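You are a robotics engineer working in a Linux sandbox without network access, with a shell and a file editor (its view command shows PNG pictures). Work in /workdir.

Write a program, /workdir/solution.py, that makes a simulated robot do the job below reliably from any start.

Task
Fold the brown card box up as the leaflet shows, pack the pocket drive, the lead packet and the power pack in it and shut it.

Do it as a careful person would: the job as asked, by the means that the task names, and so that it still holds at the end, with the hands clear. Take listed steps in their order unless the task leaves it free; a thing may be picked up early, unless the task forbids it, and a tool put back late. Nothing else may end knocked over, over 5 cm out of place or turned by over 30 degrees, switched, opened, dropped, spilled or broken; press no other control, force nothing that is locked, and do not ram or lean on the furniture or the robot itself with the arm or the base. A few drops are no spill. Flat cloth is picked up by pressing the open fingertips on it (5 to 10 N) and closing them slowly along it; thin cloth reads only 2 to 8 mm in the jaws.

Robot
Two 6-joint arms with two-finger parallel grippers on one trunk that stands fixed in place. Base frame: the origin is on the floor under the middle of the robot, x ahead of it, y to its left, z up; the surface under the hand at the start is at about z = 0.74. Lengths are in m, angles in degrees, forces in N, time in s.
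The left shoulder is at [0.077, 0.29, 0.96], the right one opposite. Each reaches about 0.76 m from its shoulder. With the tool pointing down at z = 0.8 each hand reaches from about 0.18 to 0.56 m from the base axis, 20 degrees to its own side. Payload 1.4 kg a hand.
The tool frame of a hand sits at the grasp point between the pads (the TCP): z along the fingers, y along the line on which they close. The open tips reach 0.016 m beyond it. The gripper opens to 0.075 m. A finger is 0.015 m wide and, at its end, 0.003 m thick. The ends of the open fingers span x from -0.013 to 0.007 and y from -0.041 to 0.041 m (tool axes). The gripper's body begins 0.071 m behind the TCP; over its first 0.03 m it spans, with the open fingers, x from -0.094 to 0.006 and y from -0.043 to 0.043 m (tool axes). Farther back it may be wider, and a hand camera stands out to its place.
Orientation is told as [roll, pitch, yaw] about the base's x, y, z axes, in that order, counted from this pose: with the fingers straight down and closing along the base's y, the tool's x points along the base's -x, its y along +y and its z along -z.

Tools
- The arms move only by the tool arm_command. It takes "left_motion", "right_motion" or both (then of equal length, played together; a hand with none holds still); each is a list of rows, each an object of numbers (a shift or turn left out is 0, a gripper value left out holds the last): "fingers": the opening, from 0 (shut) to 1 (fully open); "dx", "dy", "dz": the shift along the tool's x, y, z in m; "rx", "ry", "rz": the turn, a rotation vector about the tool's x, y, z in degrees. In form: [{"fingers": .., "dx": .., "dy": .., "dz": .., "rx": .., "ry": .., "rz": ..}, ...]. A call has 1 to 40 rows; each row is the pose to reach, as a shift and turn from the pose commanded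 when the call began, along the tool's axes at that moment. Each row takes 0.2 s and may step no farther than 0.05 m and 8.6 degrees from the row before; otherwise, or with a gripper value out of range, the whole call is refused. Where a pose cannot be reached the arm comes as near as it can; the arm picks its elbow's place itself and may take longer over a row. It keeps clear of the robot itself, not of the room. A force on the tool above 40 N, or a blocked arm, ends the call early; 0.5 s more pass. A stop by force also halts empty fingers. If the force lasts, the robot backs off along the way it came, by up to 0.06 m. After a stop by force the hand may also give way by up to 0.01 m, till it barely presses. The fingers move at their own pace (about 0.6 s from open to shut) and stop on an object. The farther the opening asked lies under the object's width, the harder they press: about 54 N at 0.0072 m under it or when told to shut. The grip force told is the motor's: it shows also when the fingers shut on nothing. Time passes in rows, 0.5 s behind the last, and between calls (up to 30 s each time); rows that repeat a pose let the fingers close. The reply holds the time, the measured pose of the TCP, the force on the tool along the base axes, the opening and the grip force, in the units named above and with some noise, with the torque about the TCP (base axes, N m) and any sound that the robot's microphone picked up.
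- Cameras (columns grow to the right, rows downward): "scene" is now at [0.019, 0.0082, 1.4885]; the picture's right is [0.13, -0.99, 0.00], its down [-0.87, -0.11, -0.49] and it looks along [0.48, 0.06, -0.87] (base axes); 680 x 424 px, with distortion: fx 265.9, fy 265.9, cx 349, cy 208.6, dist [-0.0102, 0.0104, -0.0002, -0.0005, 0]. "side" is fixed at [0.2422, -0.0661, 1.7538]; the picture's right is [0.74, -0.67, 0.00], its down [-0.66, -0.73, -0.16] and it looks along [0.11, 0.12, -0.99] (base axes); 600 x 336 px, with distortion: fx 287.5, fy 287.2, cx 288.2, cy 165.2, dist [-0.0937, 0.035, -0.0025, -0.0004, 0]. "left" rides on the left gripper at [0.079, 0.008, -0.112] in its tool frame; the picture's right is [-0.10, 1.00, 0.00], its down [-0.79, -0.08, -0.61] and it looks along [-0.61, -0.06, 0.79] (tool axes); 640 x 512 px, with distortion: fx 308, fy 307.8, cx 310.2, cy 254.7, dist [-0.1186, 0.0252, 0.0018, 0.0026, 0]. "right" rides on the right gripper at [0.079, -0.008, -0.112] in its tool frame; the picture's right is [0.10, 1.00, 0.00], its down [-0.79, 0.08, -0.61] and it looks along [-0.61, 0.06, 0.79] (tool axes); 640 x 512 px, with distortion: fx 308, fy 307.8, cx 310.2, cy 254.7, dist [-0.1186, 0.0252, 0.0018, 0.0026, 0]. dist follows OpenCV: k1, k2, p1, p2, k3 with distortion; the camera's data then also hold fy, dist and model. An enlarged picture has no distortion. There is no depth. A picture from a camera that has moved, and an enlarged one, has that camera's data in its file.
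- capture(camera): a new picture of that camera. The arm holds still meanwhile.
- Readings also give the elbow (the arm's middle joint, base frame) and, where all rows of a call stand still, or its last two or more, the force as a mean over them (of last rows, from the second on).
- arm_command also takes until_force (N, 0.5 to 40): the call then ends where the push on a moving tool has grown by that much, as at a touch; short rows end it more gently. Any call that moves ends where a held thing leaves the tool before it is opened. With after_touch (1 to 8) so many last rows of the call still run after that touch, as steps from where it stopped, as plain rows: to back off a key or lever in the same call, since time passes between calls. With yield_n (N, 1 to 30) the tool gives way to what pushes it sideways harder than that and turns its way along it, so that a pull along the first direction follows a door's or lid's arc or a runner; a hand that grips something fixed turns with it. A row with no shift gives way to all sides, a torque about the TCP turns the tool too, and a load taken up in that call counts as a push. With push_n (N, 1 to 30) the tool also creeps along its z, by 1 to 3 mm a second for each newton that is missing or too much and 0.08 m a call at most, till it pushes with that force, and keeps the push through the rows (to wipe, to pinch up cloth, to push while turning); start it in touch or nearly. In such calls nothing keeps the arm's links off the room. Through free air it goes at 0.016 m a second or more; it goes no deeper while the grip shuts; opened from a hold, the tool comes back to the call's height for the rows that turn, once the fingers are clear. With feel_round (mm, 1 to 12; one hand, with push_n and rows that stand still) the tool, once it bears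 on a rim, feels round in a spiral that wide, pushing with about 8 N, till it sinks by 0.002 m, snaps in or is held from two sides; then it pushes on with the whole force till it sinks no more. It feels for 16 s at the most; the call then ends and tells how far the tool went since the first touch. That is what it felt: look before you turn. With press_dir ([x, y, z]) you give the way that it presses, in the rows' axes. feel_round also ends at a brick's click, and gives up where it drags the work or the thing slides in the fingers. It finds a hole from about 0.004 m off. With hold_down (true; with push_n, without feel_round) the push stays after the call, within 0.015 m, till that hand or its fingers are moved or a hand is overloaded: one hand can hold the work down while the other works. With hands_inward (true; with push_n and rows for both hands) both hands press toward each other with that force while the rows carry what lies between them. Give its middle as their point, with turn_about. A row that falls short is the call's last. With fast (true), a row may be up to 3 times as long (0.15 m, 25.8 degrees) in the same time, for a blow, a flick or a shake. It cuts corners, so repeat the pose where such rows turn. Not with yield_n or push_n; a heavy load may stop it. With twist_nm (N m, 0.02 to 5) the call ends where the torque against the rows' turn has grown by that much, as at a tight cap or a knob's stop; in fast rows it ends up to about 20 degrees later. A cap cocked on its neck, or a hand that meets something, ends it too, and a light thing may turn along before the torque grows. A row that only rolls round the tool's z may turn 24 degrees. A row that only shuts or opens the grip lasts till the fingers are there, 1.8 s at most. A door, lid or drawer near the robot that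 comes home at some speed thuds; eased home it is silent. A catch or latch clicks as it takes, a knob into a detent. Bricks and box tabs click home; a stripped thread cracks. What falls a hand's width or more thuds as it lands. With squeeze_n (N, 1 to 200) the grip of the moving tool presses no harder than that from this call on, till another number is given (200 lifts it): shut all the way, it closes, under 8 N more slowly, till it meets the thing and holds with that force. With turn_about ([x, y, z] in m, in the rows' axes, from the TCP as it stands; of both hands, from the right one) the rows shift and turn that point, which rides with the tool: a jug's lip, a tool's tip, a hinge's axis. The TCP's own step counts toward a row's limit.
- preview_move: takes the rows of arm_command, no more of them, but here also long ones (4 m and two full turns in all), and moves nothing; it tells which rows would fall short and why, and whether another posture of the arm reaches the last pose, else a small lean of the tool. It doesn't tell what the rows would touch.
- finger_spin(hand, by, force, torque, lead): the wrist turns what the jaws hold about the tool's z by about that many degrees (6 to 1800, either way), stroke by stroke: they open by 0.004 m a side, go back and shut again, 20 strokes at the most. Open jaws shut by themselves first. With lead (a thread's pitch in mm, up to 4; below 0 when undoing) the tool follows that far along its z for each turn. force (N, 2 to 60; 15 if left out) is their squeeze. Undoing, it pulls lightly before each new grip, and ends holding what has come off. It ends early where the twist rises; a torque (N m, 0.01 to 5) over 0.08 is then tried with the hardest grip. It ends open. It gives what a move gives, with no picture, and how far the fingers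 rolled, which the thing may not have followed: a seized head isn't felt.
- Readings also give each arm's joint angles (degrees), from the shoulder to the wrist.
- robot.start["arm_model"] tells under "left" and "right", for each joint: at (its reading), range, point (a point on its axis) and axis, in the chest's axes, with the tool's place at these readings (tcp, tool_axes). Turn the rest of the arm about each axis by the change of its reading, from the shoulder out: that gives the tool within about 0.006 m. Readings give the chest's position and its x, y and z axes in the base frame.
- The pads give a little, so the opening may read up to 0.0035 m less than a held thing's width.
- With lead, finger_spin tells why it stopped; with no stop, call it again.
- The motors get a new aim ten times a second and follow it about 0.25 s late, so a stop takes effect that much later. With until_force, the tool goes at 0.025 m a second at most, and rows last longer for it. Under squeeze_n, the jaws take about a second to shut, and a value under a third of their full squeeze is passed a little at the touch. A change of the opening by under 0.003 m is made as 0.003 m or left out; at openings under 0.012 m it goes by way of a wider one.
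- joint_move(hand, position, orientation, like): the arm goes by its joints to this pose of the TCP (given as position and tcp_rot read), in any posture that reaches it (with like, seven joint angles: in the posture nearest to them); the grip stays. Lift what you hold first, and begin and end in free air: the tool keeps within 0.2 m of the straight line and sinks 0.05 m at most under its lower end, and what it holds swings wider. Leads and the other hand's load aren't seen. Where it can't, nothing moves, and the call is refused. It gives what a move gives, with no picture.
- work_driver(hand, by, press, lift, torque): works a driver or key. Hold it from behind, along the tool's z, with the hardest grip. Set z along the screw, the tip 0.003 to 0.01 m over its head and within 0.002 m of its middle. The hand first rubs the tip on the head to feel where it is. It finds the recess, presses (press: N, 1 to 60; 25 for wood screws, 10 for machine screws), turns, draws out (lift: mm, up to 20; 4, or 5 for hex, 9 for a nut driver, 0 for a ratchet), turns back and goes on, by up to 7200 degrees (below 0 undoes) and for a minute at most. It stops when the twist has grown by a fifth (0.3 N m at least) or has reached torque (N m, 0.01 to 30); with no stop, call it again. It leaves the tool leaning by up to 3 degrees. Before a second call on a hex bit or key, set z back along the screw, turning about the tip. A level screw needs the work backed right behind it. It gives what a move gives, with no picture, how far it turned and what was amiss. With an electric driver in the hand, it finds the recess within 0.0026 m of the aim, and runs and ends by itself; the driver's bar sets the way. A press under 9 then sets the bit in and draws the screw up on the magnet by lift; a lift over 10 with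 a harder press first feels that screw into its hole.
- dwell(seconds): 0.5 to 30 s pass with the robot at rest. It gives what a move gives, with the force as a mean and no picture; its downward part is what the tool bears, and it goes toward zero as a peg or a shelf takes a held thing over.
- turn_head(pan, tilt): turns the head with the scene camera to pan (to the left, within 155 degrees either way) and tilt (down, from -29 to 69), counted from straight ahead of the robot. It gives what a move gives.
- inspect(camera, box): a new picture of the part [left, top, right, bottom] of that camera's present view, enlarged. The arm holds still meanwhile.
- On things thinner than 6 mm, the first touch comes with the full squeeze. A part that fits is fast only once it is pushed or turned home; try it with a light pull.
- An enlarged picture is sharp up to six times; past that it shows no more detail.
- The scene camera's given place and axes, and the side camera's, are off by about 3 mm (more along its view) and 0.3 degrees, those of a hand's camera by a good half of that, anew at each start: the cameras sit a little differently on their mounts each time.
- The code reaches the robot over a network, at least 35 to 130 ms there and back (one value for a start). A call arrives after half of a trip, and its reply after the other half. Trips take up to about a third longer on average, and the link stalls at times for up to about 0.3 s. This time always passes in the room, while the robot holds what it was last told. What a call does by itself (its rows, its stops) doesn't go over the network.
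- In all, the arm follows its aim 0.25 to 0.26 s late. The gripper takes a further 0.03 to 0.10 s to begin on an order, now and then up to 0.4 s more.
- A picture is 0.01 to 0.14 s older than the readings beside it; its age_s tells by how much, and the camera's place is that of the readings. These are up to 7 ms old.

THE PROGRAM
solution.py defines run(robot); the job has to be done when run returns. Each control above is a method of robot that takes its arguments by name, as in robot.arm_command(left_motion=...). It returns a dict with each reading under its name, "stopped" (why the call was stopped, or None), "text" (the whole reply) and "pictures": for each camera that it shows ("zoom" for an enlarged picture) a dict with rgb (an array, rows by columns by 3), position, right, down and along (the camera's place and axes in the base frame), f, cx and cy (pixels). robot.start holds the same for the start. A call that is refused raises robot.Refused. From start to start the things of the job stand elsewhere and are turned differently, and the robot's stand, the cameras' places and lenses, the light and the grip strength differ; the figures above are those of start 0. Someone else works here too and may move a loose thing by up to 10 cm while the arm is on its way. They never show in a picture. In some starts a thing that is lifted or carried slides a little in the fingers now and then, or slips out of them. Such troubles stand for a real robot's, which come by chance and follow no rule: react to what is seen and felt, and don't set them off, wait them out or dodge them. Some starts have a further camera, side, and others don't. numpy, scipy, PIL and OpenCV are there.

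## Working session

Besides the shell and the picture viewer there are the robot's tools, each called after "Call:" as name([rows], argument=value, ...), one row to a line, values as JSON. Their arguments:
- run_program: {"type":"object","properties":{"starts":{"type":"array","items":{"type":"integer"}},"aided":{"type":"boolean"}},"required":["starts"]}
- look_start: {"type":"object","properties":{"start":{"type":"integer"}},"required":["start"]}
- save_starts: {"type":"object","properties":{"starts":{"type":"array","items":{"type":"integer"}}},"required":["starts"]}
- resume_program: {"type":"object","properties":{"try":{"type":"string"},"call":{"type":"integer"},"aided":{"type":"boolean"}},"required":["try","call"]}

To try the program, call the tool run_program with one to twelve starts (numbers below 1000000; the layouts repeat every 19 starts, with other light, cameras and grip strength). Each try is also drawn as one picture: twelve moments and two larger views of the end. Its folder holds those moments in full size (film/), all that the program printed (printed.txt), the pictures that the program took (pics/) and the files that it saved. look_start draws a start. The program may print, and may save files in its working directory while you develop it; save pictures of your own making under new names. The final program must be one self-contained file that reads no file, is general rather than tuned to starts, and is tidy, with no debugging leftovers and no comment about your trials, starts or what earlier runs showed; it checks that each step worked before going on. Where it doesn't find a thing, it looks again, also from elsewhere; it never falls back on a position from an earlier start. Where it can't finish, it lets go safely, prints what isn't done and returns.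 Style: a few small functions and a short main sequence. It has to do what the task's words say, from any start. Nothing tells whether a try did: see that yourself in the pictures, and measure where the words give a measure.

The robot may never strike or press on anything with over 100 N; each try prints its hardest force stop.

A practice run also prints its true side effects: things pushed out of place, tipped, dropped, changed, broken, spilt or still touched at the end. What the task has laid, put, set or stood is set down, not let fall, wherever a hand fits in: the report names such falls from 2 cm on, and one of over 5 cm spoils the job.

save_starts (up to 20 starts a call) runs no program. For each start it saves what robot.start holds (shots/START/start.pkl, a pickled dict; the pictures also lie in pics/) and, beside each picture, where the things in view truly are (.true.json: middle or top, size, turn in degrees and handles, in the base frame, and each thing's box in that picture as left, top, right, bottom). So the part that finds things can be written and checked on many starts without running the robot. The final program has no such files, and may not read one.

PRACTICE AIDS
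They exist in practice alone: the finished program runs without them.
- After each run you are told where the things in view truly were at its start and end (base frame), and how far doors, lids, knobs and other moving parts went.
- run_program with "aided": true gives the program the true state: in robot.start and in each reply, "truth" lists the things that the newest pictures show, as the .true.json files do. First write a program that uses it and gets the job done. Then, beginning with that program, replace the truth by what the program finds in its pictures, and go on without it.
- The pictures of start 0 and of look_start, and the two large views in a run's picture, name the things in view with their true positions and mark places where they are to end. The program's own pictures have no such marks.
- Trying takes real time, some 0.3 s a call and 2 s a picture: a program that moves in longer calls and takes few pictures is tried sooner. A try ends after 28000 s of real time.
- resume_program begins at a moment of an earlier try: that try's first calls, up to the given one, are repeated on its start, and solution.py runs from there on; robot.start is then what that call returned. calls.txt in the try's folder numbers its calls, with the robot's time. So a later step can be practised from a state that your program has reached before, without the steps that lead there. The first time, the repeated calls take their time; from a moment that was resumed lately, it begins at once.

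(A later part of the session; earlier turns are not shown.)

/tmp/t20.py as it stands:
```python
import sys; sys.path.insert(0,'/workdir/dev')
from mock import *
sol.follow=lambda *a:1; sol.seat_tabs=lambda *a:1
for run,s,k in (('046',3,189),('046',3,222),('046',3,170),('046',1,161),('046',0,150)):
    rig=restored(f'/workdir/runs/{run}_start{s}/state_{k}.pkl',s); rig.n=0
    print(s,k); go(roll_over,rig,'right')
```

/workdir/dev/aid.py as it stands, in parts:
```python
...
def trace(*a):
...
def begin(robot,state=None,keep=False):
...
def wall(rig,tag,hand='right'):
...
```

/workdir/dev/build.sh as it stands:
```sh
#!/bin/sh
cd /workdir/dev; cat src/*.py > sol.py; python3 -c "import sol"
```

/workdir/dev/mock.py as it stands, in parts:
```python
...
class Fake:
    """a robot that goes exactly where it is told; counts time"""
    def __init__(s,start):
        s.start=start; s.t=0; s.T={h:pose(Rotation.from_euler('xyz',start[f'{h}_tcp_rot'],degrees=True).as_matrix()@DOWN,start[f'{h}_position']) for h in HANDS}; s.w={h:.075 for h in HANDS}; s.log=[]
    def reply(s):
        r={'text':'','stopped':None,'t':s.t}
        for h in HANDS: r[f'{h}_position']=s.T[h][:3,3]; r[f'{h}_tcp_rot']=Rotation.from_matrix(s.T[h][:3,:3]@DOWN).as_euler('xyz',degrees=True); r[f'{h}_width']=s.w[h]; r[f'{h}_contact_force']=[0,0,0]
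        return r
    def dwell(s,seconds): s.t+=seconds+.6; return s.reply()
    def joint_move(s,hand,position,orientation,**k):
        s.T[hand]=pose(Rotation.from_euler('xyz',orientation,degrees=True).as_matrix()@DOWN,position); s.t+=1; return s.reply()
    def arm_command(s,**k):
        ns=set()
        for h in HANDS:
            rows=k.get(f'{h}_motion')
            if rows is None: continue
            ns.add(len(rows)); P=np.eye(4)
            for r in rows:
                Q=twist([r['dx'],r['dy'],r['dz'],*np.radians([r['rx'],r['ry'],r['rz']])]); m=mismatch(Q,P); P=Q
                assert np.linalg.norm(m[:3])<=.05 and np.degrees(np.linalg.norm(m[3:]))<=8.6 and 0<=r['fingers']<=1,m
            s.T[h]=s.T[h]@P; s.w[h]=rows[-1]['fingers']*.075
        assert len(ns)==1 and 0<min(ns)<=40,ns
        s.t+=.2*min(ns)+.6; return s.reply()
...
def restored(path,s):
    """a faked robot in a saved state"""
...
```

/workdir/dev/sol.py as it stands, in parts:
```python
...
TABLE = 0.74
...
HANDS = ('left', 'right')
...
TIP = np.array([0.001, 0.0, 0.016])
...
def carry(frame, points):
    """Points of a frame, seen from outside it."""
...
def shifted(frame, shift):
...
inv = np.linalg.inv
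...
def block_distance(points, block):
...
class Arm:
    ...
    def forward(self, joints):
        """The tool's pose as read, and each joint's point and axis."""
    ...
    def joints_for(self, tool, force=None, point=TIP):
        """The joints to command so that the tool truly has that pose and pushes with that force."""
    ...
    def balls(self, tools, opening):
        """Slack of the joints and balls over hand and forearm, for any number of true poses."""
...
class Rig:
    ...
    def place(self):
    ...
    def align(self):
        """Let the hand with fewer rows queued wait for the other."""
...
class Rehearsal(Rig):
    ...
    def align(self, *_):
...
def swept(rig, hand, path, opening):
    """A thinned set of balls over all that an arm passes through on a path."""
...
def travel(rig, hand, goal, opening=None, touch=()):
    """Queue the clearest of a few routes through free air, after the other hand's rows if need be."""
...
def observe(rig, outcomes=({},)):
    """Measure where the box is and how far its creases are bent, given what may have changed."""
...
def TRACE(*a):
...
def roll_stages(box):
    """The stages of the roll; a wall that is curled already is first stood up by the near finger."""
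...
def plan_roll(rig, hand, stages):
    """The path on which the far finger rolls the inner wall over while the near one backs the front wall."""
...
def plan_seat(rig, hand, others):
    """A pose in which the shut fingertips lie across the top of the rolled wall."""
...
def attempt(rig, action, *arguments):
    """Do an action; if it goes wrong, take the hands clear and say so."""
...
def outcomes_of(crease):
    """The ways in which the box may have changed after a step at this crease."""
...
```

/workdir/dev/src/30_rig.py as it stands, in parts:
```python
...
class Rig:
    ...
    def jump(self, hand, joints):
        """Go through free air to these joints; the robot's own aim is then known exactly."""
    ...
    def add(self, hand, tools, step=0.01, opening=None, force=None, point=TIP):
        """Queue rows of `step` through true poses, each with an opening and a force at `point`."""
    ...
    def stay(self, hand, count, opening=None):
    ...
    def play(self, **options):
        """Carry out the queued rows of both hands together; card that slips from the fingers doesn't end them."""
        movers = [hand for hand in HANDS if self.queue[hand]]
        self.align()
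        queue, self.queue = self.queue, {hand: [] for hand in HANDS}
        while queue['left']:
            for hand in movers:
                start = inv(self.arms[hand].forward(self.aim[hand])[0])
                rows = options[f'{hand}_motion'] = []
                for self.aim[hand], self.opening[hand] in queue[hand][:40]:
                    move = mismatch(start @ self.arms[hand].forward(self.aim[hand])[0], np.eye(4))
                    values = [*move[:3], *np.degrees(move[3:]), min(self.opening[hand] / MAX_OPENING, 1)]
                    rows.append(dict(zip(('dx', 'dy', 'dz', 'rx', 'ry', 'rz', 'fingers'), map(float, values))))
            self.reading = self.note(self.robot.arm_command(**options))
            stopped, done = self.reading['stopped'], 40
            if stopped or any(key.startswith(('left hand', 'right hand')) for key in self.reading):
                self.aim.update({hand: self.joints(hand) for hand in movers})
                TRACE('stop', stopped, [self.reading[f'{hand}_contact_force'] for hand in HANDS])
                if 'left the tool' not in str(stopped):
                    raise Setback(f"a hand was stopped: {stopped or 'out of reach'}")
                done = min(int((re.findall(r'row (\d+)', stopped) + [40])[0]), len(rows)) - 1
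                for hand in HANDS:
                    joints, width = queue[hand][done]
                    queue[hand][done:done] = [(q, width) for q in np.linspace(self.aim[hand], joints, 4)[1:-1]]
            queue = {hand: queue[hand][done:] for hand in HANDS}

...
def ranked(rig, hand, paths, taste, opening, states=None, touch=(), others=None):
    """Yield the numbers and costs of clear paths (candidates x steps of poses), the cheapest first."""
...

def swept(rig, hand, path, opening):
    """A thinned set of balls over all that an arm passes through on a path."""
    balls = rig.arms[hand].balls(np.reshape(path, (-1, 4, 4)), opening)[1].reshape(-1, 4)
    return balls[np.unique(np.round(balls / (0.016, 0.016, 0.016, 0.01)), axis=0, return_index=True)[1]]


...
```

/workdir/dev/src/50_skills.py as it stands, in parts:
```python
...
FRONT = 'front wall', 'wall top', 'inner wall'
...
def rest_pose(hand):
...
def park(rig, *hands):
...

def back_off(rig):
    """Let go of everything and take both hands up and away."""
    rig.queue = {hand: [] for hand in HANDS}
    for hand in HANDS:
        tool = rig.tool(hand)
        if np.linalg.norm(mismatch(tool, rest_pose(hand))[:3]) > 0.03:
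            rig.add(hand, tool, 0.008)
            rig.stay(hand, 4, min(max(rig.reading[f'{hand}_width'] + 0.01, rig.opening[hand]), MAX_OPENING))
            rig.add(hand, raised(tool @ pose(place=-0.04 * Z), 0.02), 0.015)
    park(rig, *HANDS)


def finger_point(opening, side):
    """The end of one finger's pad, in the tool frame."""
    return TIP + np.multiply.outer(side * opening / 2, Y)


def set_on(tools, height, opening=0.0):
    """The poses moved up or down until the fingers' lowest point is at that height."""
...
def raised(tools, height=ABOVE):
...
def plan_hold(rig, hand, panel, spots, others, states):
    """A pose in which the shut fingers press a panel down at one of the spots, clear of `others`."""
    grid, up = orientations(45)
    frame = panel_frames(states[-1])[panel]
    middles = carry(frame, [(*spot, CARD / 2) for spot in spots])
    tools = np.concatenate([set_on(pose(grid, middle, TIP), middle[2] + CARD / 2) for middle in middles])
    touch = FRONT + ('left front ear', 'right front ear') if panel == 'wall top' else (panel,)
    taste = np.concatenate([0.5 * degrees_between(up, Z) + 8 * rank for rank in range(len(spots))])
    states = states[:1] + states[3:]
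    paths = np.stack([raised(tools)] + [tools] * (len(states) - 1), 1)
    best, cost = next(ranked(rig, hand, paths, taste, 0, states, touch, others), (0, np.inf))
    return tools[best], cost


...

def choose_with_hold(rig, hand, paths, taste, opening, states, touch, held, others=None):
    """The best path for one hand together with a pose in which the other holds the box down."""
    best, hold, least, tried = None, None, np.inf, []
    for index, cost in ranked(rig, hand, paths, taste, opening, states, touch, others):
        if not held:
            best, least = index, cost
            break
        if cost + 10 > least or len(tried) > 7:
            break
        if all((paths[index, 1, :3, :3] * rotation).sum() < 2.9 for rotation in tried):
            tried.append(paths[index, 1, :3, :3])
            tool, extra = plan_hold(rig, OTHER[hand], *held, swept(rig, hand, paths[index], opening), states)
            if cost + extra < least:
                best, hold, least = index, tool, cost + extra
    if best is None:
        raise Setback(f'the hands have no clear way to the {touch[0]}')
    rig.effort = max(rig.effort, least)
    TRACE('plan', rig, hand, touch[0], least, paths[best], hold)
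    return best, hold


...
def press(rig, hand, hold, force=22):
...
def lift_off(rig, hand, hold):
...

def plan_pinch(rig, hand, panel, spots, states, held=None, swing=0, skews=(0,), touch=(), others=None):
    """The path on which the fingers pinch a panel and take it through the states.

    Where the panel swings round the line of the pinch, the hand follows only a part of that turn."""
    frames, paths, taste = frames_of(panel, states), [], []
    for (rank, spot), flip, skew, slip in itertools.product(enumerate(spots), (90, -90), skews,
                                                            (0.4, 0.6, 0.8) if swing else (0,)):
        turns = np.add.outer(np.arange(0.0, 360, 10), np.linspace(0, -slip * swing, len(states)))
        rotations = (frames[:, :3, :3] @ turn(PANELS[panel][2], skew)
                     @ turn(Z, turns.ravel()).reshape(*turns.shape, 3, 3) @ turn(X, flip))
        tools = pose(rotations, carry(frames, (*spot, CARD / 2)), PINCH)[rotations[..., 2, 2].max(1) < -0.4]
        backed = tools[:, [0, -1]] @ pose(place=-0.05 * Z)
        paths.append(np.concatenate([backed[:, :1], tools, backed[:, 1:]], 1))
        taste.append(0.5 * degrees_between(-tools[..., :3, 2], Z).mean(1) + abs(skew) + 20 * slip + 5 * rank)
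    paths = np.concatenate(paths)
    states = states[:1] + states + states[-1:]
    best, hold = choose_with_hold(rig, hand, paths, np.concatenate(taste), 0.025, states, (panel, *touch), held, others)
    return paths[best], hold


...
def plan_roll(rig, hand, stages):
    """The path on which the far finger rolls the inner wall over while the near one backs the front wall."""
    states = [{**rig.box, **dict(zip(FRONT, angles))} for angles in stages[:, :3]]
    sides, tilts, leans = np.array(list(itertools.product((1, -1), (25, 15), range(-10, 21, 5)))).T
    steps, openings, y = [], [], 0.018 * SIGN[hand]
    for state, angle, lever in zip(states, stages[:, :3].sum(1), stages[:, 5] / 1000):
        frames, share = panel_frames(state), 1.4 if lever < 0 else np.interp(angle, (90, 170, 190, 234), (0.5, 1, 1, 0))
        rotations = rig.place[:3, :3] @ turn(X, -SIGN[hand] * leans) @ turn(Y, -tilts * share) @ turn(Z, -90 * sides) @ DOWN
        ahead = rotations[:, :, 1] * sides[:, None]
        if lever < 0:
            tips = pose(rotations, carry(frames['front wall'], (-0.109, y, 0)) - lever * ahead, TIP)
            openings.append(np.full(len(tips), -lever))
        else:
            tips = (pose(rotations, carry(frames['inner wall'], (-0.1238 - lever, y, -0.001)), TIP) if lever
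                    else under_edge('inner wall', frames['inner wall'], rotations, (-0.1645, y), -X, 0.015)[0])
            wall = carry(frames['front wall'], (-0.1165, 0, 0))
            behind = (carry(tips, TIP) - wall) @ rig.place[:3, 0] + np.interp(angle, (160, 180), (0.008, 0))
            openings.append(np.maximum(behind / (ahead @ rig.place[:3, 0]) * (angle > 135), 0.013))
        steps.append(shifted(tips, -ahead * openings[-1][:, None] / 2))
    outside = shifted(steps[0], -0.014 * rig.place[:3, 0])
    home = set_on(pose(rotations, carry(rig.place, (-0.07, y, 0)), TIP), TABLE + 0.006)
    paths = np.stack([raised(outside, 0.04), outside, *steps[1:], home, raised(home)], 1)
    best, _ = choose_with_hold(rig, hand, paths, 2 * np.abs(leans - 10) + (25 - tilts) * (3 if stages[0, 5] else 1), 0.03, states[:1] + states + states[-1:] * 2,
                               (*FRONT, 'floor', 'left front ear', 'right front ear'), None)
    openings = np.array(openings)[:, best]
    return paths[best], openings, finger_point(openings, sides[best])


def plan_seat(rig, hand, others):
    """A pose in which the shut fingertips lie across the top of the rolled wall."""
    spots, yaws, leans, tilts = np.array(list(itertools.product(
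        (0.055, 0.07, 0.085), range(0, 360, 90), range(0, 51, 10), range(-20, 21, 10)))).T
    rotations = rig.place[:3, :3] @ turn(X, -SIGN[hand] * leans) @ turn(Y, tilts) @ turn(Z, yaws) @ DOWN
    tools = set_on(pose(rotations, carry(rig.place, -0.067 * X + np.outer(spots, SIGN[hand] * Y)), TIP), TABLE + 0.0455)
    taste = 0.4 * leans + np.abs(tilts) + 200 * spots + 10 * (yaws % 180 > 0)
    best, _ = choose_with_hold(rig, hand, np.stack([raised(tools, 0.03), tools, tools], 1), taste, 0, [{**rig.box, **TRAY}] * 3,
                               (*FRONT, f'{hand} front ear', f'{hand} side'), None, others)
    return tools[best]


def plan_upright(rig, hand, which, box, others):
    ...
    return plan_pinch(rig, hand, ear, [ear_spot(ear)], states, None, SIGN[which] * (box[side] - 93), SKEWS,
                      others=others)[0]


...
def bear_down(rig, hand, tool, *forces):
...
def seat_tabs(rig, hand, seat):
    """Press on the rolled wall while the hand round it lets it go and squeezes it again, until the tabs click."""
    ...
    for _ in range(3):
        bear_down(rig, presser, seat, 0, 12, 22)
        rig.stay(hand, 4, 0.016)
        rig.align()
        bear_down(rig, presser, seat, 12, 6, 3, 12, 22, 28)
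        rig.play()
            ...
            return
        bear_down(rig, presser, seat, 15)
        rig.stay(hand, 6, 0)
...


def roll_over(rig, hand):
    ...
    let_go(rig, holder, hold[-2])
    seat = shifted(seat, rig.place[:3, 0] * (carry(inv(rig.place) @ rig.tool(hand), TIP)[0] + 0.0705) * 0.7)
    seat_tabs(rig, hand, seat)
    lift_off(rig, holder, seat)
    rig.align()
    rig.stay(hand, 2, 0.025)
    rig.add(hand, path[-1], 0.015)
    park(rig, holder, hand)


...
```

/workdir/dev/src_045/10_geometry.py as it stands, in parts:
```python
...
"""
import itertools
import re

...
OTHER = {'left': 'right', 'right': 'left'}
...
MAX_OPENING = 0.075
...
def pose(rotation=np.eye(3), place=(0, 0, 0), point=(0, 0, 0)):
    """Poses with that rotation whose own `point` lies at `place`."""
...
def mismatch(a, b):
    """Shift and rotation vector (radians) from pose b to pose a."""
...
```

Call:
resume_program(try="046_start3", call=189, aided=true)

```text
start 3: the program crashed; ended at 541 s after 22 calls; force stops 0; side effects: kit box roll is still touched; picture: runs/051_start3/film.png
truly, at the start (base frame, m): brown card box middle [0.48, -0.101, 0.741], turned -102.0 degrees; pocket drive middle [0.373, -0.311, 0.748], turned -56.0 degrees; brown card box inside top [0.481, -0.101, 0.743], turned -102.0 degrees; lead packet middle [0.541, -0.316, 0.751], turned -178.0 degrees; power pack middle [0.539, 0.113, 0.753], turned -101.0 degrees; brown card box inner wall middle [0.338, -0.07, 0.741], turned to 0.0 degrees (shut 90.0, open 0.0); brown card box right front ear middle [0.359, -0.195, 0.741], turned to -0.0 degrees (shut 90.0, open 0.0); brown card box wall top middle [0.362, -0.075, 0.741], turned to -0.0 degrees (shut 90.0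, open 0.0); brown card box front wall middle [0.386, -0.08, 0.741], turned to -0.0 degrees (shut 90.0, open 0.0); brown card box left front ear middle [0.409, 0.035, 0.741], turned to -0.0 degrees (shut 90.0, open 0.0); brown card box right side middle [0.455, -0.216, 0.741], turned to 0.0 degrees (shut 90.0, open 0.0); brown card box left side middle [0.505, 0.015, 0.741], turned to 0.0 degrees (shut 90.0, open 0.0); blue usb plug middle [0.35, 0.228, 0.744], turned -90.0 degrees; brown card box right back ear middle [0.548, -0.236, 0.741], turned to 0.0 degrees (shut 90.0, open 0.0); red usb plug middle [0.35, 0.27, 0.744], turned -90.0 degrees; blue usb lead middle [0.505, 0.215, 0.743]
truly, at the end (base frame, m): brown card box middle [0.421, -0.129, 0.742], turned -33.0 degrees; pocket drive middle [0.482, -0.344, 0.748], turned -1.0 degrees; brown card box inside top [0.422, -0.128, 0.743], turned -33.0 degrees; lead packet middle [0.603, -0.341, 0.751], turned 180.0 degrees; power pack middle [0.339, 0.145, 0.753], turned -180.0 degrees; brown card box inner wall middle [0.385, -0.185, 0.766], turned to 107.7 degrees (shut 90.0, open 0.0); brown card box front wall middle [0.381, -0.191, 0.763], turned to 89.6 degrees (shut 90.0, open 0.0); brown card box wall top middle [0.382, -0.188, 0.786], turned to 70.3 degrees (shut 90.0, open 0.0); brown card box left front ear middle [0.324, -0.15, 0.764], turned to 89.6 degrees (shut 90.0, open 0.0); brown card box right front ear middle [0.441, -0.227, 0.764], turned to 89.6 degrees (shut 90.0, open 0.0); brown card box left side middle [0.34, -0.076, 0.763], turned to 88.1 degrees (shut 90.0, open 0.0); brown card box right side middle [0.503, -0.182, 0.764], turned to 88.5 degrees (shut 90.0, open 0.0); brown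 card box left back ear middle [0.399, -0.03, 0.764], turned to 91.1 degrees (shut 90.0, open 0.0); brown card box right back ear middle [0.522, -0.108, 0.764], turned to 85.7 degrees (shut 90.0, open 0.0); brown card box back wall middle [0.474, -0.049, 0.742], turned to -0.0 degrees (shut 90.0, open 0.0); brown card box lid middle [0.523, 0.027, 0.742], turned to 0.0 degrees (shut 90.0, open 0.0)
truly, parts that move: brown card box inner wall turns from 90 (shut) to 0 (open) degrees: 0 at the start, 0 to 110.7 on the way, 107.7 at the end; brown card box right front ear turns from 90 (shut) to 0 (open) degrees: -0 at the start, -0 to 94.7 on the way, 89.6 at the end; brown card box wall top turns from 90 (shut) to 0 (open) degrees: -0 at the start, -0 to 70.3 on the way, 70.3 at the end; brown card box front wall turns from 90 (shut) to 0 (open) degrees: -0 at the start, -0 to 90 on the way, 89.6 at the end; brown card box left front ear turns from 90 (shut) to 0 (open) degrees: -0 at the start, -0 to 93.6 on the way, 89.6 at the end; brown card box right side turns from 90 (shut) to 0 (open) degrees: 0 at the start, 0 to 88.8 on the way, 88.5 at the end; brown card box left side turns from 90 (shut) to 0 (open) degrees: 0 at the start, 0 to 92.2 on the way, 88.1 at the end; brown card box right back ear turns from 90 (shut) to 0 (open) degrees: 0 at the start, 0 to 85.7 on the way, 85.7 at the end
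] [6.4 0.  0. ] 70.2
194 push: TRUE fw=79 iw=56 lbe=91 lfe=89 ls=92 rfe=87 rs=82 wt=48 box [-1.7  3.4] 0
   push 1 [-2.1  3.1 -1.9] [ 5.7  0.3 -0.8] 70.2
196 push: TRUE fw=90 iw=56 lbe=91 lfe=90 ls=92 rfe=95 rs=82 wt=48 box [-1.2  2.5] 1
   push 2 [-2.9  3.  -1.1] [ 4.9  0.9 -1.3] 44.3
198 push: TRUE fw=87 iw=56 lbe=92 lfe=90 ls=92 rfe=91 rs=82 wt=48 box [0.7 1.4] 2 (0.742, 1)
   push 3 [0.2 0.4 0.7] [ 0.9  1.3 -5.1] 38.5
200 push: TRUE fw=82 iw=69 lbe=92 lfe=90 ls=92 rfe=88 rs=85 wt=49 box [0.7 1.4] 2
   push 4 [ 7.4 -1.9  2.6] [-3.2  1.4 -4.6] 35.6
202 push: TRUE fw=86 iw=87 lbe=92 lfe=90 ls=92 rfe=89 rs=89 wt=61 box [0.7 1.4] 1
   push 5 [ 3.6 -4.4 -0.4] [-2.   1.1 -1.1] 35.6
204 push: TRUE fw=86 iw=87 lbe=92 lfe=90 ls=92 rfe=89 rs=89 wt=62 box [0.7 1.4] 1
   push 5 [ 2.8 -2.   0.3] [-1.5  0.3 -1. ] 35.6
206 push: TRUE fw=86 iw=84 lbe=92 lfe=90 ls=92 rfe=89 rs=89 wt=63 box [0.7 1.4] 1
rolled 8.6 0
208 rolled: TRUE fw=90 iw=111 lbe=91 lfe=90 ls=92 rfe=90 rs=89 wt=69 box [-0.6  1.7] 1
stop None [[-0.4, -0.2, 14.4], [1.3, 0.4, 1.7]]
Setback: a hand was stopped: out of reach
stop None [[1.9, 1.0, 15.3], [2.0, 0.0, -0.9]]
Traceback (most recent call last):
  File "/workdir/dev/sol.py", line 1711, in attempt
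    action(rig, *arguments)
    ~~~~~~^^^^^^^^^^^^^^^^^
  File "/workdir/dev/sol.py", line 1399, in roll_over
    seat_tabs(rig, hand, seat)
    ~~~~~~~~~^^^^^^^^^^^^^^^^^
  File "/workdir/dev/sol.py", line 1369, in seat_tabs
    rig.play()
    ~~~~~~~~^^
  File "/workdir/dev/sol.py", line 404, in play
    raise Setback(f"a hand was stopped: {stopped or 'out of reach'}")
sol.Setback: a hand was stopped: out of reach

During handling of the above exception, another exception occurred:

Traceback (most recent call last):
  File "solution.py", line 9, in run
    attempt(rig,roll_over,'right')
    ~~~~~~~^^^^^^^^^^^^^^^^^^^^^^^
  File "/workdir/dev/sol.py", line 1715, in attempt
    back_off(rig)
    ~~~~~~~~^^^^^
  File "/workdir/dev/sol.py", line 940, in back_off
    park(rig, *HANDS)
    ~~~~^^^^^^^^^^^^^
  File "/workdir/dev/sol.py", line 928, in park
    rig.play()
    ~~~~~~~~^^
  File "/workdir/dev/sol.py", line 404, in play
    raise Setback(f"a hand was stopped: {stopped or 'out of reach'}")
sol.Setback: a hand was stopped: out of reach
```

```bash
cd /workdir && python - <<'E'
p='dev/src/30_rig.py'; s=open(p).read()
s=s.replace("""TRACE('stop', stopped, [self.reading[f'{hand}_contact_force'] for hand in HANDS])""","""TRACE('stop', stopped, [self.reading[f'{hand}_contact_force'] for hand in HANDS], {k: v for k, v in self.reading.items() if ' hand' in k})""")
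open(p,'w').write(s)
E
sh dev/build.sh; tail -8 runs/051_start3/calls.txt
cat > solution.py <<'E'
import os; os.environ['OMP_NUM_THREADS']='1'
import sys; sys.path.insert(0,'/workdir/dev')
from aid import *
def run(robot):
    print({k:v for k,v in robot.start.items() if k not in('pictures','truth','arm_model')}['text'][:1200])
E
```

```text
204 525.2 s inspect
205 526.0 s arm_command
206 526.1 s inspect
207 528.6 s arm_command
208 528.6 s inspect
209 537.5 s arm_command
210 539.1 s arm_command
211 541.3 s arm_command
```

Call:
resume_program(try="051_start3", call=209)

```text
start 3: the program ran to its end; ended at 538 s after 0 calls; force stops 0; side effects: kit box front is still touched; kit box roll is still touched; kit box inner is still touched; picture: runs/052_start3/film.png
truly, at the start (base frame, m): brown card box middle [0.48, -0.101, 0.741], turned -102.0 degrees; pocket drive middle [0.373, -0.311, 0.748], turned -56.0 degrees; brown card box inside top [0.481, -0.101, 0.743], turned -102.0 degrees; lead packet middle [0.541, -0.316, 0.751], turned -178.0 degrees; power pack middle [0.539, 0.113, 0.753], turned -101.0 degrees; brown card box inner wall middle [0.338, -0.07, 0.741], turned to 0.0 degrees (shut 90.0, open 0.0); brown card box right front ear middle [0.359, -0.195, 0.741], turned to -0.0 degrees (shut 90.0, open 0.0); brown card box wall top middle [0.362, -0.075, 0.741], turned to -0.0 degrees (shut 90.0, open 0.0); brown card box front wall middle [0.386, -0.08, 0.741], turned to -0.0 degrees (shut 90.0, open 0.0); brown card box left front ear middle [0.409, 0.035, 0.741], turned to -0.0 degrees (shut 90.0, open 0.0); brown card box right side middle [0.455, -0.216, 0.741], turned to 0.0 degrees (shut 90.0, open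 0.0); brown card box left side middle [0.505, 0.015, 0.741], turned to 0.0 degrees (shut 90.0, open 0.0); blue usb plug middle [0.35, 0.228, 0.744], turned -90.0 degrees; brown card box right back ear middle [0.548, -0.236, 0.741], turned to 0.0 degrees (shut 90.0, open 0.0); red usb plug middle [0.35, 0.27, 0.744], turned -90.0 degrees; blue usb lead middle [0.505, 0.215, 0.743]
truly, at the end (base frame, m): brown card box middle [0.421, -0.129, 0.742], turned -33.0 degrees; pocket drive middle [0.482, -0.344, 0.748], turned -1.0 degrees; brown card box inside top [0.422, -0.127, 0.743], turned -33.0 degrees; lead packet middle [0.603, -0.341, 0.751], turned 180.0 degrees; power pack middle [0.339, 0.145, 0.753], turned -180.0 degrees; brown card box front wall middle [0.381, -0.191, 0.763], turned to 90.0 degrees (shut 90.0, open 0.0); brown card box inner wall middle [0.384, -0.186, 0.766], turned to 110.1 degrees (shut 90.0, open 0.0); brown card box wall top middle [0.383, -0.188, 0.786], turned to 70.1 degrees (shut 90.0, open 0.0); brown card box left front ear middle [0.325, -0.151, 0.762], turned to 89.6 degrees (shut 90.0, open 0.0); brown card box right front ear middle [0.441, -0.226, 0.764], turned to 89.6 degrees (shut 90.0, open 0.0); brown card box left side middle [0.341, -0.077, 0.764], turned to 91.4 degrees (shut 90.0, open 0.0); brown card box right side middle [0.503, -0.182, 0.764], turned to 88.7 degrees (shut 90.0, open 0.0); brown card box left back ear middle [0.4, -0.031, 0.763], turned to 91.1 degrees (shut 90.0, open 0.0); brown card box right back ear middle [0.522, -0.108, 0.764], turned to 85.7 degrees (shut 90.0, open 0.0); brown card box back wall middle [0.474, -0.049, 0.742], turned to -0.6 degrees (shut 90.0, open 0.0); brown card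 box lid middle [0.523, 0.027, 0.742], turned to -0.0 degrees (shut 90.0, open 0.0)
truly, parts that move: brown card box inner wall turns from 90 (shut) to 0 (open) degrees: 0 at the start, 0 to 110.7 on the way, 110.1 at the end; brown card box right front ear turns from 90 (shut) to 0 (open) degrees: -0 at the start, -0 to 94.7 on the way, 89.6 at the end; brown card box wall top turns from 90 (shut) to 0 (open) degrees: -0 at the start, -0 to 70.1 on the way, 70.1 at the end; brown card box front wall turns from 90 (shut) to 0 (open) degrees: -0 at the start, -0 to 90 on the way, 90 at the end; brown card box left front ear turns from 90 (shut) to 0 (open) degrees: -0 at the start, -0 to 93.6 on the way, 89.6 at the end; brown card box right side turns from 90 (shut) to 0 (open) degrees: 0 at the start, 0 to 88.8 on the way, 88.7 at the end; brown card box left side turns from 90 (shut) to 0 (open) degrees: 0 at the start, 0 to 92.2 on the way, 91.4 at the end; brown card box right back ear turns from 90 (shut) to 0 (open) degrees: 0 at the start, 0 to 85.7 on the way, 85.7 at the end
t: 537.5
left_position: [0.3028, -0.1302, 0.7984]
left_tcp_rot: [38.0, 0.8, -126.6]
left_contact_force: [0.8, -0.9, 9.1]
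left_torque: [-0.1, -0.16, 0.08]
left_width: 0.0
left_gripper_force: 35.1
left_joint angles: [71.8, 42.1, 0.0, 102.4, 3.3, 111.4, -61.3]
left_elbow: [0.1209, 0.1129, 1.1559]
right_position: [0.391, -0.195, 0.7604]
right_tcp_rot: [-0.9, 4.7, -27.3]
right_contact_force: [2.1, 0.7, 2.1]
right_torque: [-0.03, 0.04, 0.12]
right_width: 0.0083
right_gripper_force: 47.1
right_joint angles: [11.9, 42.9, 0.0, 99.4, 41.9, 87.7, 39.1]
right_elbow: [0.2552, -0.259, 1.1529]
left joints allow a turn about the tool's z of: [10.0, -90.0]
right joints allow a turn about the tool's z of: [80.0, -160.0]
chest position: [0.0001, 0.0002, 0.9601]
chest axes: [[1.0, 0.0, 0.0001], [0.0, 1.0, -0.0001], [-0.0001, 0.0001, 1.0]]
head pan, tilt: [-11.6, 57.7]
```

Call:
resume_program(try="051_start3", call=210)

```text
start 3: the program ran to its end; ended at 539 s after 0 calls; force stops 0; side effects: kit box front is still touched; kit box roll is still touched; kit box inner is still touched; picture: runs/053_start3/film.png
truly, at the start (base frame, m): brown card box middle [0.48, -0.101, 0.741], turned -102.0 degrees; pocket drive middle [0.373, -0.311, 0.748], turned -56.0 degrees; brown card box inside top [0.481, -0.101, 0.743], turned -102.0 degrees; lead packet middle [0.541, -0.316, 0.751], turned -178.0 degrees; power pack middle [0.539, 0.113, 0.753], turned -101.0 degrees; brown card box inner wall middle [0.338, -0.07, 0.741], turned to 0.0 degrees (shut 90.0, open 0.0); brown card box right front ear middle [0.359, -0.195, 0.741], turned to -0.0 degrees (shut 90.0, open 0.0); brown card box wall top middle [0.362, -0.075, 0.741], turned to -0.0 degrees (shut 90.0, open 0.0); brown card box front wall middle [0.386, -0.08, 0.741], turned to -0.0 degrees (shut 90.0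, open 0.0); brown card box left front ear middle [0.409, 0.035, 0.741], turned to -0.0 degrees (shut 90.0, open 0.0); brown card box right side middle [0.455, -0.216, 0.741], turned to 0.0 degrees (shut 90.0, open 0.0); brown card box left side middle [0.505, 0.015, 0.741], turned to 0.0 degrees (shut 90.0, open 0.0); blue usb plug middle [0.35, 0.228, 0.744], turned -90.0 degrees; brown card box right back ear middle [0.548, -0.236, 0.741], turned to 0.0 degrees (shut 90.0, open 0.0); red usb plug middle [0.35, 0.27, 0.744], turned -90.0 degrees; blue usb lead middle [0.505, 0.215, 0.743]
truly, at the end (base frame, m): brown card box middle [0.421, -0.129, 0.742], turned -33.0 degrees; pocket drive middle [0.482, -0.344, 0.748], turned -1.0 degrees; brown card box inside top [0.422, -0.128, 0.743], turned -33.0 degrees; lead packet middle [0.603, -0.341, 0.751], turned 180.0 degrees; power pack middle [0.339, 0.145, 0.753], turned -180.0 degrees; brown card box front wall middle [0.381, -0.191, 0.763], turned to 90.0 degrees (shut 90.0, open 0.0); brown card box inner wall middle [0.384, -0.186, 0.766], turned to 110.0 degrees (shut 90.0, open 0.0); brown card box wall top middle [0.383, -0.188, 0.786], turned to 70.2 degrees (shut 90.0, open 0.0); brown card box left side middle [0.341, -0.077, 0.764], turned to 91.2 degrees (shut 90.0, open 0.0); brown card box right side middle [0.503, -0.182, 0.764], turned to 88.7 degrees (shut 90.0, open 0.0); brown card box left back ear middle [0.4, -0.031, 0.763], turned to 91.1 degrees (shut 90.0, open 0.0); brown card box right back ear middle [0.522, -0.108, 0.764], turned to 85.7 degrees (shut 90.0, open 0.0); brown card box back wall middle [0.474, -0.049, 0.742], turned to -0.6 degrees (shut 90.0, open 0.0); brown card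 box lid middle [0.523, 0.027, 0.742], turned to -0.0 degrees (shut 90.0, open 0.0); brown card box left lid wing middle [0.434, 0.089, 0.742], turned to 0.0 degrees (shut 90.0, open 0.0); brown card box right lid wing middle [0.615, -0.029, 0.742], turned to 1.4 degrees (shut 90.0, open 0.0)
truly, parts that move: brown card box inner wall turns from 90 (shut) to 0 (open) degrees: 0 at the start, 0 to 110.1 on the way, 110 at the end; brown card box right front ear turns from 90 (shut) to 0 (open) degrees: -0 at the start, -0 to -0 on the way, -0 at the end; brown card box wall top turns from 90 (shut) to 0 (open) degrees: -0 at the start, -0 to 70.2 on the way, 70.2 at the end; brown card box front wall turns from 90 (shut) to 0 (open) degrees: -0 at the start, -0 to 90 on the way, 90 at the end; brown card box left front ear turns from 90 (shut) to 0 (open) degrees: -0 at the start, -0 to -0 on the way, -0 at the end; brown card box right side turns from 90 (shut) to 0 (open) degrees: 0 at the start, 0 to 88.7 on the way, 88.7 at the end; brown card box left side turns from 90 (shut) to 0 (open) degrees: 0 at the start, 0 to 91.4 on the way, 91.2 at the end; brown card box right back ear turns from 90 (shut) to 0 (open) degrees: 0 at the start, 0 to 85.7 on the way, 85.7 at the end
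t: 539.1
left_position: [0.3017, -0.1299, 0.7971]
left_tcp_rot: [37.7, 0.7, -126.5]
left_contact_force: [0.5, 0.1, 14.0]
left_torque: [-0.13, -0.19, 0.03]
left_width: 0.0
left_gripper_force: 35.1
left_joint angles: [71.9, 42.1, 0.0, 102.4, 3.5, 111.2, -61.0]
left_elbow: [0.1209, 0.1129, 1.1559]
left hand out of reach, approached as far as the arm can: row 5 (row 5: the arm would meet the robot's body; short by 0.004 m and 1.0 degrees)
right_position: [0.3909, -0.195, 0.7603]
right_tcp_rot: [-0.9, 4.7, -27.3]
right_contact_force: [1.5, 0.6, 1.2]
right_torque: [-0.04, 0.06, 0.11]
right_width: 0.0083
right_gripper_force: 47.1
right_joint angles: [11.9, 42.9, 0.0, 99.4, 41.9, 87.7, 39.1]
right_elbow: [0.2552, -0.259, 1.1529]
left joints allow a turn about the tool's z of: [0.0, -80.0]
right joints allow a turn about the tool's z of: [80.0, -160.0]
chest position: [0.0001, 0.0002, 0.9601]
chest axes: [[1.0, 0.0, 0.0001], [0.0, 1.0, -0.0001], [-0.0001, 0.0001, 1.0]]
head pan, tilt: [-11.6, 57.7]
```

```bash
cd /workdir && cat > /tmp/t22.py <<'E'
import sys; sys.path.insert(0,'/workdir/dev')
from mock import *
rig=restored('/workdir/runs/046_start3/state_189.pkl',3)
arm=rig.arms['left']; print(np.degrees(arm.limits).T); print(arm.pivots*1e3)
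q=np.radians([71.9,42.1,102.4,3.5,111.2,-61.0]); T,P,A=arm.forward(q); print(T[:3,3]*1e3); print('pivots',P*1e3)
print('pivots in tool',carry(inv(T),P)*1e3)
B=arm.balls(T,0)[1]; print('links',B[-6:]*1e3); print('cam',B[-7]*1e3,'rail',B[FINGER_BALLS:FINGER_BALLS+4]*1e3)
for n,b in rig.fixtures.items():
    d=block_distance(B[:,:3],b)-B[:,3]; print(n,f'{d.min()*1e3:.0f}',d.argmin()-FINGER_BALLS)
R=rig.arms['right']; B2=R.balls(R.forward(np.radians([11.9,42.9,99.4,41.9,87.7,39.1]))[0],0.008)[1]
G=np.linalg.norm(B[:,None,:3]-B2[:,:3],axis=-1)-B[:,None,3]-B2[:,3]; i,j=np.unravel_index(G.argmin(),G.shape); print('hands',G.min()*1e3,i-FINGER_BALLS,j-FINGER_BALLS)
print(len(B)-FINGER_BALLS, G[FINGER_BALLS:,FINGER_BALLS:].min(1)*1e3)
E
OMP_NUM_THREADS=1 python /tmp/t22.py; ls runs/053_start3/film
```

```text
[[-148.  -88.    2.  -88.    2. -118.]
 [ 173.  118.  175.   88.  178.  118.]]
[[  60.2  300.1  919.2]
 [  80.2  300.1  960.1]
 [  80.3  300.1 1224.1]
 [  20.2  300.1 1469.1]
 [ -19.2  300.1 1543.1]
 [  20.2  264.8 1543. ]]
[ 301.8 -130.2  797.6]
pivots [[  60.2  300.1  919.2]
 [  66.4  281.1  960.1]
 [ 121.4  112.8 1155.9]
 [ 180.8  -68.9  991.4]
 [ 203.4 -137.9  949.5]
 [ 210.5 -118.7  900.7]]
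pivots in tool [[ 203.3 -283.  -370. ]
 [ 192.2 -245.  -392.4]
 [  92.   -10.3 -459.8]
 [ -20.5   13.  -235.3]
 [ -63.1   34.5 -166.3]
 [ -44.    -0.  -131. ]]
links [[ 203.5 -138.4  949.8   46. ]
 [ 180.8  -68.9  991.4   46. ]
 [ 168.9  -32.6 1024.3   46. ]
 [ 154.1   12.9 1065.4   46. ]
 [ 139.2   58.3 1106.5   46. ]
 [ 121.4  112.8 1155.9   46. ]]
cam [293.7 -19.8 891.9  21. ] rail [[ 199.6 -155.8  830.9   15. ]
 [ 212.8 -165.8  843.7   15. ]
 [ 226.7 -176.2  857.2   15. ]
 [ 240.  -186.2  870.1   15. ]]
table 44 -65
plate 15 0
left 155 30
right 86 25
leaflet 482 24
poster 469 24
leads 230 24
hub 290 24
hands 18.197695812031952 15 24
31 [100.9  84.   67.9  54.8  89.4  70.7  52.2  36.3  82.1  62.   41.5  22.8  79.9  59.3  38.   18.2  54.6  73.4  96.   78.9  78.   81.2  87.8  97.1 100.9  72.5 133.7 177.6 211.1 249.  303.1]
00_529s.png
01_529s.png
02_529s.png
03_529s.png
04_529s.png
05_529s.png
06_539s.png
07_539s.png
08_539s.png
09_539s.png
10_539s.png
11_539s.png
```

View /workdir/runs/053_start3/film.png

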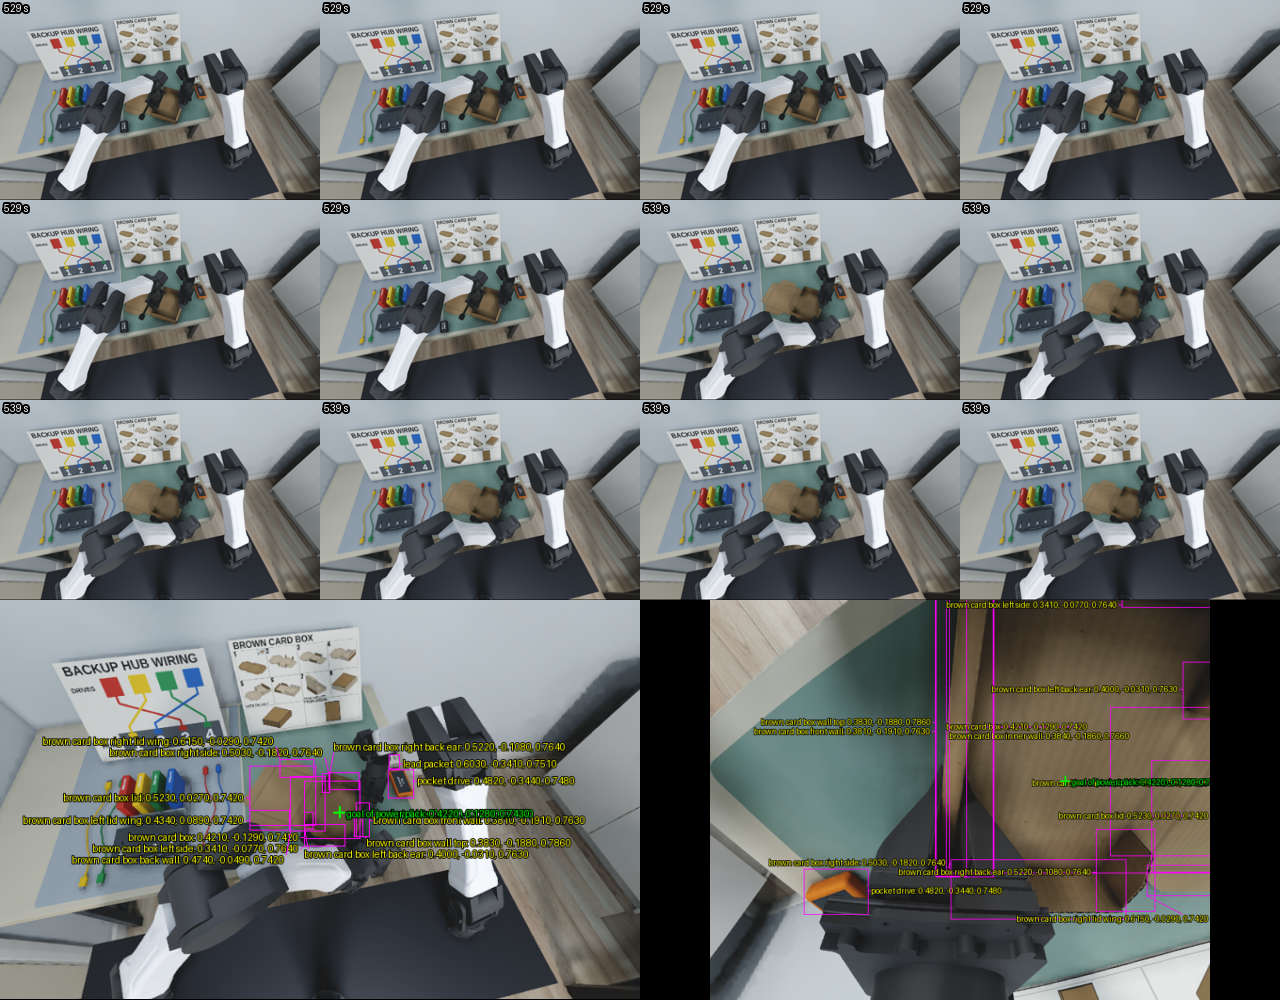

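```bash
cd /workdir && cat > /tmp/t23.py <<'E'
import sys; sys.path.insert(0,'/workdir/dev')
from mock import *
rig=restored('/workdir/runs/046_start3/state_189.pkl',3)
path,_,_=plan_roll(rig,'right',roll_stages(rig.box)); seat=plan_seat(rig,'left',swept(rig,'right',path[-2],0.016))
arm=rig.arms['left']
for f in (None,0,12,22,28):
    T=seat if f is None else arm.forward(arm.joints_for(seat,-f*Z))[0]
    B=arm.balls(T,0)[1]; d=block_distance(B[:,:3],rig.fixtures['plate'])-B[:,3]; print(f,f'{d.min()*1e3:.0f}',T[:3,3]*1e3,B[d.argmin()]*1e3)
E
OMP_NUM_THREADS=1 python /tmp/t23.py; grep -l "out of reach" runs/*/printed.txt | head
```

```text
  plan r fw 20 up -57,-7 cam 0,100 tip -60,-20,53 | False
  plan l fw 34 up 0,64 cam 100,0 tip -67,85,47 | False
None 19 [ 305.8 -132.8  798.9] [ 204.3 -162.9  830.4   15. ]
0 17 [ 304.9 -132.8  801.6] [ 202.1 -158.3  833.    15. ]
12 2 [ 286.4 -116.   777. ] [ 187.4 -142.9  818.1   15. ]
22 -9 [269.8 -99.8 759. ] [ 175.1 -129.2  807.8   15. ]
28 -8 [259.3 -89.3 749.5] [ 167.6 -120.8  802.6   15. ]
runs/002_start0/printed.txt
runs/022_start0/printed.txt
runs/051_start3/printed.txt
runs/053_start3/printed.txt
```

```bash
cd /workdir
python - <<'E'
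p='dev/src/30_rig.py'; s=open(p).read()
s=s.replace('''def swept(rig''','''def allowed(rig, hand, tools, load):
    """Whether the commands for pressing down in these poses stay within the joints' range and off the robot's plate."""
    arm = rig.arms[hand]
    slack, balls = arm.balls(np.array([arm.forward(arm.joints_for(tool, -load * Z))[0] for tool in tools]), 0.02)
    return slack.min() > 0.7 and (block_distance(balls[..., :3], rig.fixtures['plate']) > balls[..., 3]).all()


def swept(rig''')
open(p,'w').write(s)
p='dev/src/50_skills.py'; s=open(p).read()
s=s.replace("""    best, cost = next(ranked(rig, hand, paths, taste, 0, states, touch, others), (0, np.inf))
    return tools[best], cost""","""    for index, cost in itertools.islice(ranked(rig, hand, paths, taste, 0, states, touch, others), 40):
        if allowed(rig, hand, [tools[index]], 25):
            return tools[index], cost
    return None, np.inf""")
s=s.replace("""def choose_with_hold(rig, hand, paths, taste, opening, states, touch, held, others=None):""","""def choose_with_hold(rig, hand, paths, taste, opening, states, touch, held, others=None, load=0):""")
s=s.replace("""        if not held:
            best, least = index, cost
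            break
        if cost + 10 > least or len(tried) > 7:
            break
        if all((paths[index, 1, :3, :3] * rotation).sum() < 2.9 for rotation in tried):
            tried.append(paths[index, 1, :3, :3])
            tool, extra = plan_hold(rig, OTHER[hand], *held, swept(rig, hand, paths[index], opening), states)
            if cost + extra < least:""","""        if cost + 10 > least or len(tried) > 7:
            break
        if (all((paths[index, 1, :3, :3] * rotation).sum() < 2.9 for rotation in tried)
                and allowed(rig, hand, paths[index, -2:0:-2], load)):
            tried.append(paths[index, 1, :3, :3])
            tool, extra = (plan_hold(rig, OTHER[hand], *held, swept(rig, hand, paths[index], opening), states)
                           if held else (None, 0))
            if cost + extra < least:""")
s=s.replace("""(*FRONT, f'{hand} front ear', f'{hand} side'), None, others)""","""(*FRONT, f'{hand} front ear', f'{hand} side'), None, others, 28)""")
s=s.replace("""(*FRONT, 'floor', 'left front ear', 'right front ear'), None)""","""(*FRONT, 'floor', 'left front ear', 'right front ear'), None, load=5)""")
s=s.replace("""skews=(0,), touch=(), others=None):""","""skews=(0,), touch=(), others=None, load=0):""").replace("(panel, *touch), held, others)\n","(panel, *touch), held, others, load)\n")
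s=s.replace("""                      others=others)[0]""","""                      others=others, load=18)[0]""")
a=s.index("def back_off("); b=s.index("def finger_point(")
s=s[:a]+'''def back_off(rig):
    """Let go of everything and take both hands up and away, even if they are stopped on the way."""
    for _ in range(3):
        rig.queue = {hand: [] for hand in HANDS}
        with contextlib.suppress(Setback, rig.robot.Refused):
            for hand in HANDS:
                tool = rig.tool(hand)
                if np.linalg.norm(mismatch(tool, rest_pose(hand))[:3]) > 0.03:
                    rig.add(hand, tool, 0.008)
                    rig.stay(hand, 4, min(max(rig.reading[f'{hand}_width'] + 0.01, rig.opening[hand]), MAX_OPENING))
                    rig.add(hand, raised(tool @ pose(place=-0.04 * Z), 0.02), 0.015)
            park(rig, *HANDS)
            for hand in HANDS:
                rig.jump(hand, rig.aim[hand])
            return


'''+s[b:]
open(p,'w').write(s)
p='dev/src/10_geometry.py'; s=open(p).read()
s=s.replace("import itertools\n","import contextlib\nimport itertools\n")
open(p,'w').write(s)
p='dev/mock.py'; s=open(p).read()
s=s.replace('''    """a robot that goes exactly where it is told; counts time"""
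''','''    """a robot that goes exactly where it is told; counts time"""
    class Refused(Exception): pass
''')
open(p,'w').write(s)
E
sh dev/build.sh; OMP_NUM_THREADS=1 python /tmp/t20.py
```

```text
3 189
  plan r fw 20 up -57,-7 cam 0,100 tip -60,-20,53 | False
  plan l lbe 19 up 0,42 cam 0,91 tip 71,71,27 | False
  plan l fw 57 up 34,72 cam 94,-26 tip -67,70,48 | False
rolled 0.00 0
      sim 29s cpu 0.5
3 222
  plan r fw 20 up -57,-7 cam 0,100 tip -66,-20,50 | False
  plan l lbe 20 up 0,51 cam 0,86 tip 71,74,30 | False
  plan l fw 48 up 17,75 cam 98,-13 tip -67,70,48 | False
rolled 0.00 0
      sim 29s cpu 0.4
3 170
  plan r fw 20 up -22,-9 cam 0,100 tip -144,-18,44 | False
  plan l lbe 19 up 0,52 cam 0,85 tip 71,81,32 | False
  plan l fw 57 up 34,72 cam 94,-26 tip -67,70,48 | False
rolled 0.00 0
      sim 33s cpu 0.5
1 161
  plan r fw 18 up -22,-9 cam 0,100 tip -144,-18,44 | False
  plan l lbe 20 up 0,34 cam 0,94 tip 71,80,31 | False
  plan l fw 55 up 34,47 cam -94,17 tip -67,85,48 | False
rolled 0.00 0
      sim 29s cpu 0.4
0 150
  plan r fw 20 up -22,-9 cam 0,100 tip -144,-18,44 | False
  plan l lbe 17 up 0,45 cam 0,89 tip 71,86,33 | False
  plan l fw 55 up 34,47 cam -94,17 tip -67,85,48 | False
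rolled 0.00 0
      sim 30s cpu 0.5
```

```bash
cd /workdir && python - <<'E'
p='dev/src/50_skills.py'; s=open(p).read()
s=s.replace("f'{hand} side'), None, others, 28)","f'{hand} side'), None, others, 18)")
s=s.replace("""        bear_down(rig, presser, seat, 0, 12, 22)""","""        bear_down(rig, presser, seat, 0, 8, 15)""")
s=s.replace("""seat, 12, 6, 3, 12, 22, 28)""","""seat, 10, 6, 3, 10, 18)""").replace("bear_down(rig, presser, seat, 15)","bear_down(rig, presser, seat, 12)")
s=s.replace("""    seat = shifted(seat, rig.place[:3, 0] * (carry(inv(rig.place) @ rig.tool(hand), TIP)[0] + 0.0705) * 0.7)
    seat_tabs(rig, hand, seat)
    lift_off(rig, holder, seat)
    rig.align()
    rig.stay(hand, 2, 0.025)
    rig.add(hand, path[-1], 0.015)
    park(rig, holder, hand)
""","""    felt = rig.place[:3, 0] * (carry(inv(rig.place) @ rig.tool(hand), TIP)[0] + 0.0705) * 0.7
    seat_tabs(rig, hand, shifted(seat, felt))
    lift_off(rig, holder, shifted(seat, felt))
    travel(rig, holder, rest_pose(holder))
    rig.stay(hand, 8)
    rig.add(hand, path[-1], 0.015, 0.025)
    rig.stay(hand, 2, 0)
    top = shifted(set_on(path[-2], TABLE + 0.0451), felt + 0.003 * rig.place[:3, 0])
    press(rig, hand, top, 25)
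    rig.stay(hand, 3)
    rig.add(hand, [top, raised(top)], 0.015)
    park(rig, hand)
""")
open(p,'w').write(s)
E
sh dev/build.sh; OMP_NUM_THREADS=1 python /tmp/t20.py | grep 'plan l fw'
cat > solution.py <<'E'
import os; os.environ['OMP_NUM_THREADS']='1'
import sys; sys.path.insert(0,'/workdir/dev')
from aid import *
import aid
def run(robot):
    rig=begin(robot,'/workdir/runs/046_start3/state_170.pkl',keep=True)
    def tr(*a):
        trace(*a)
        if a[0]=='rolled': wall(rig,'r','left')
    sol.TRACE=tr
    attempt(rig,roll_over,'right')
    observe(rig,outcomes_of('inner wall'))
E
```

```text
  plan l fw 48 up 17,75 cam 98,-13 tip -67,70,48 | False
  plan l fw 48 up 17,75 cam 98,-13 tip -67,70,48 | False
  plan l fw 48 up 17,75 cam 98,-13 tip -67,70,48 | False
  plan l fw 55 up 34,47 cam -94,17 tip -67,85,48 | False
  plan l fw 55 up 34,47 cam -94,17 tip -67,85,48 | False
```

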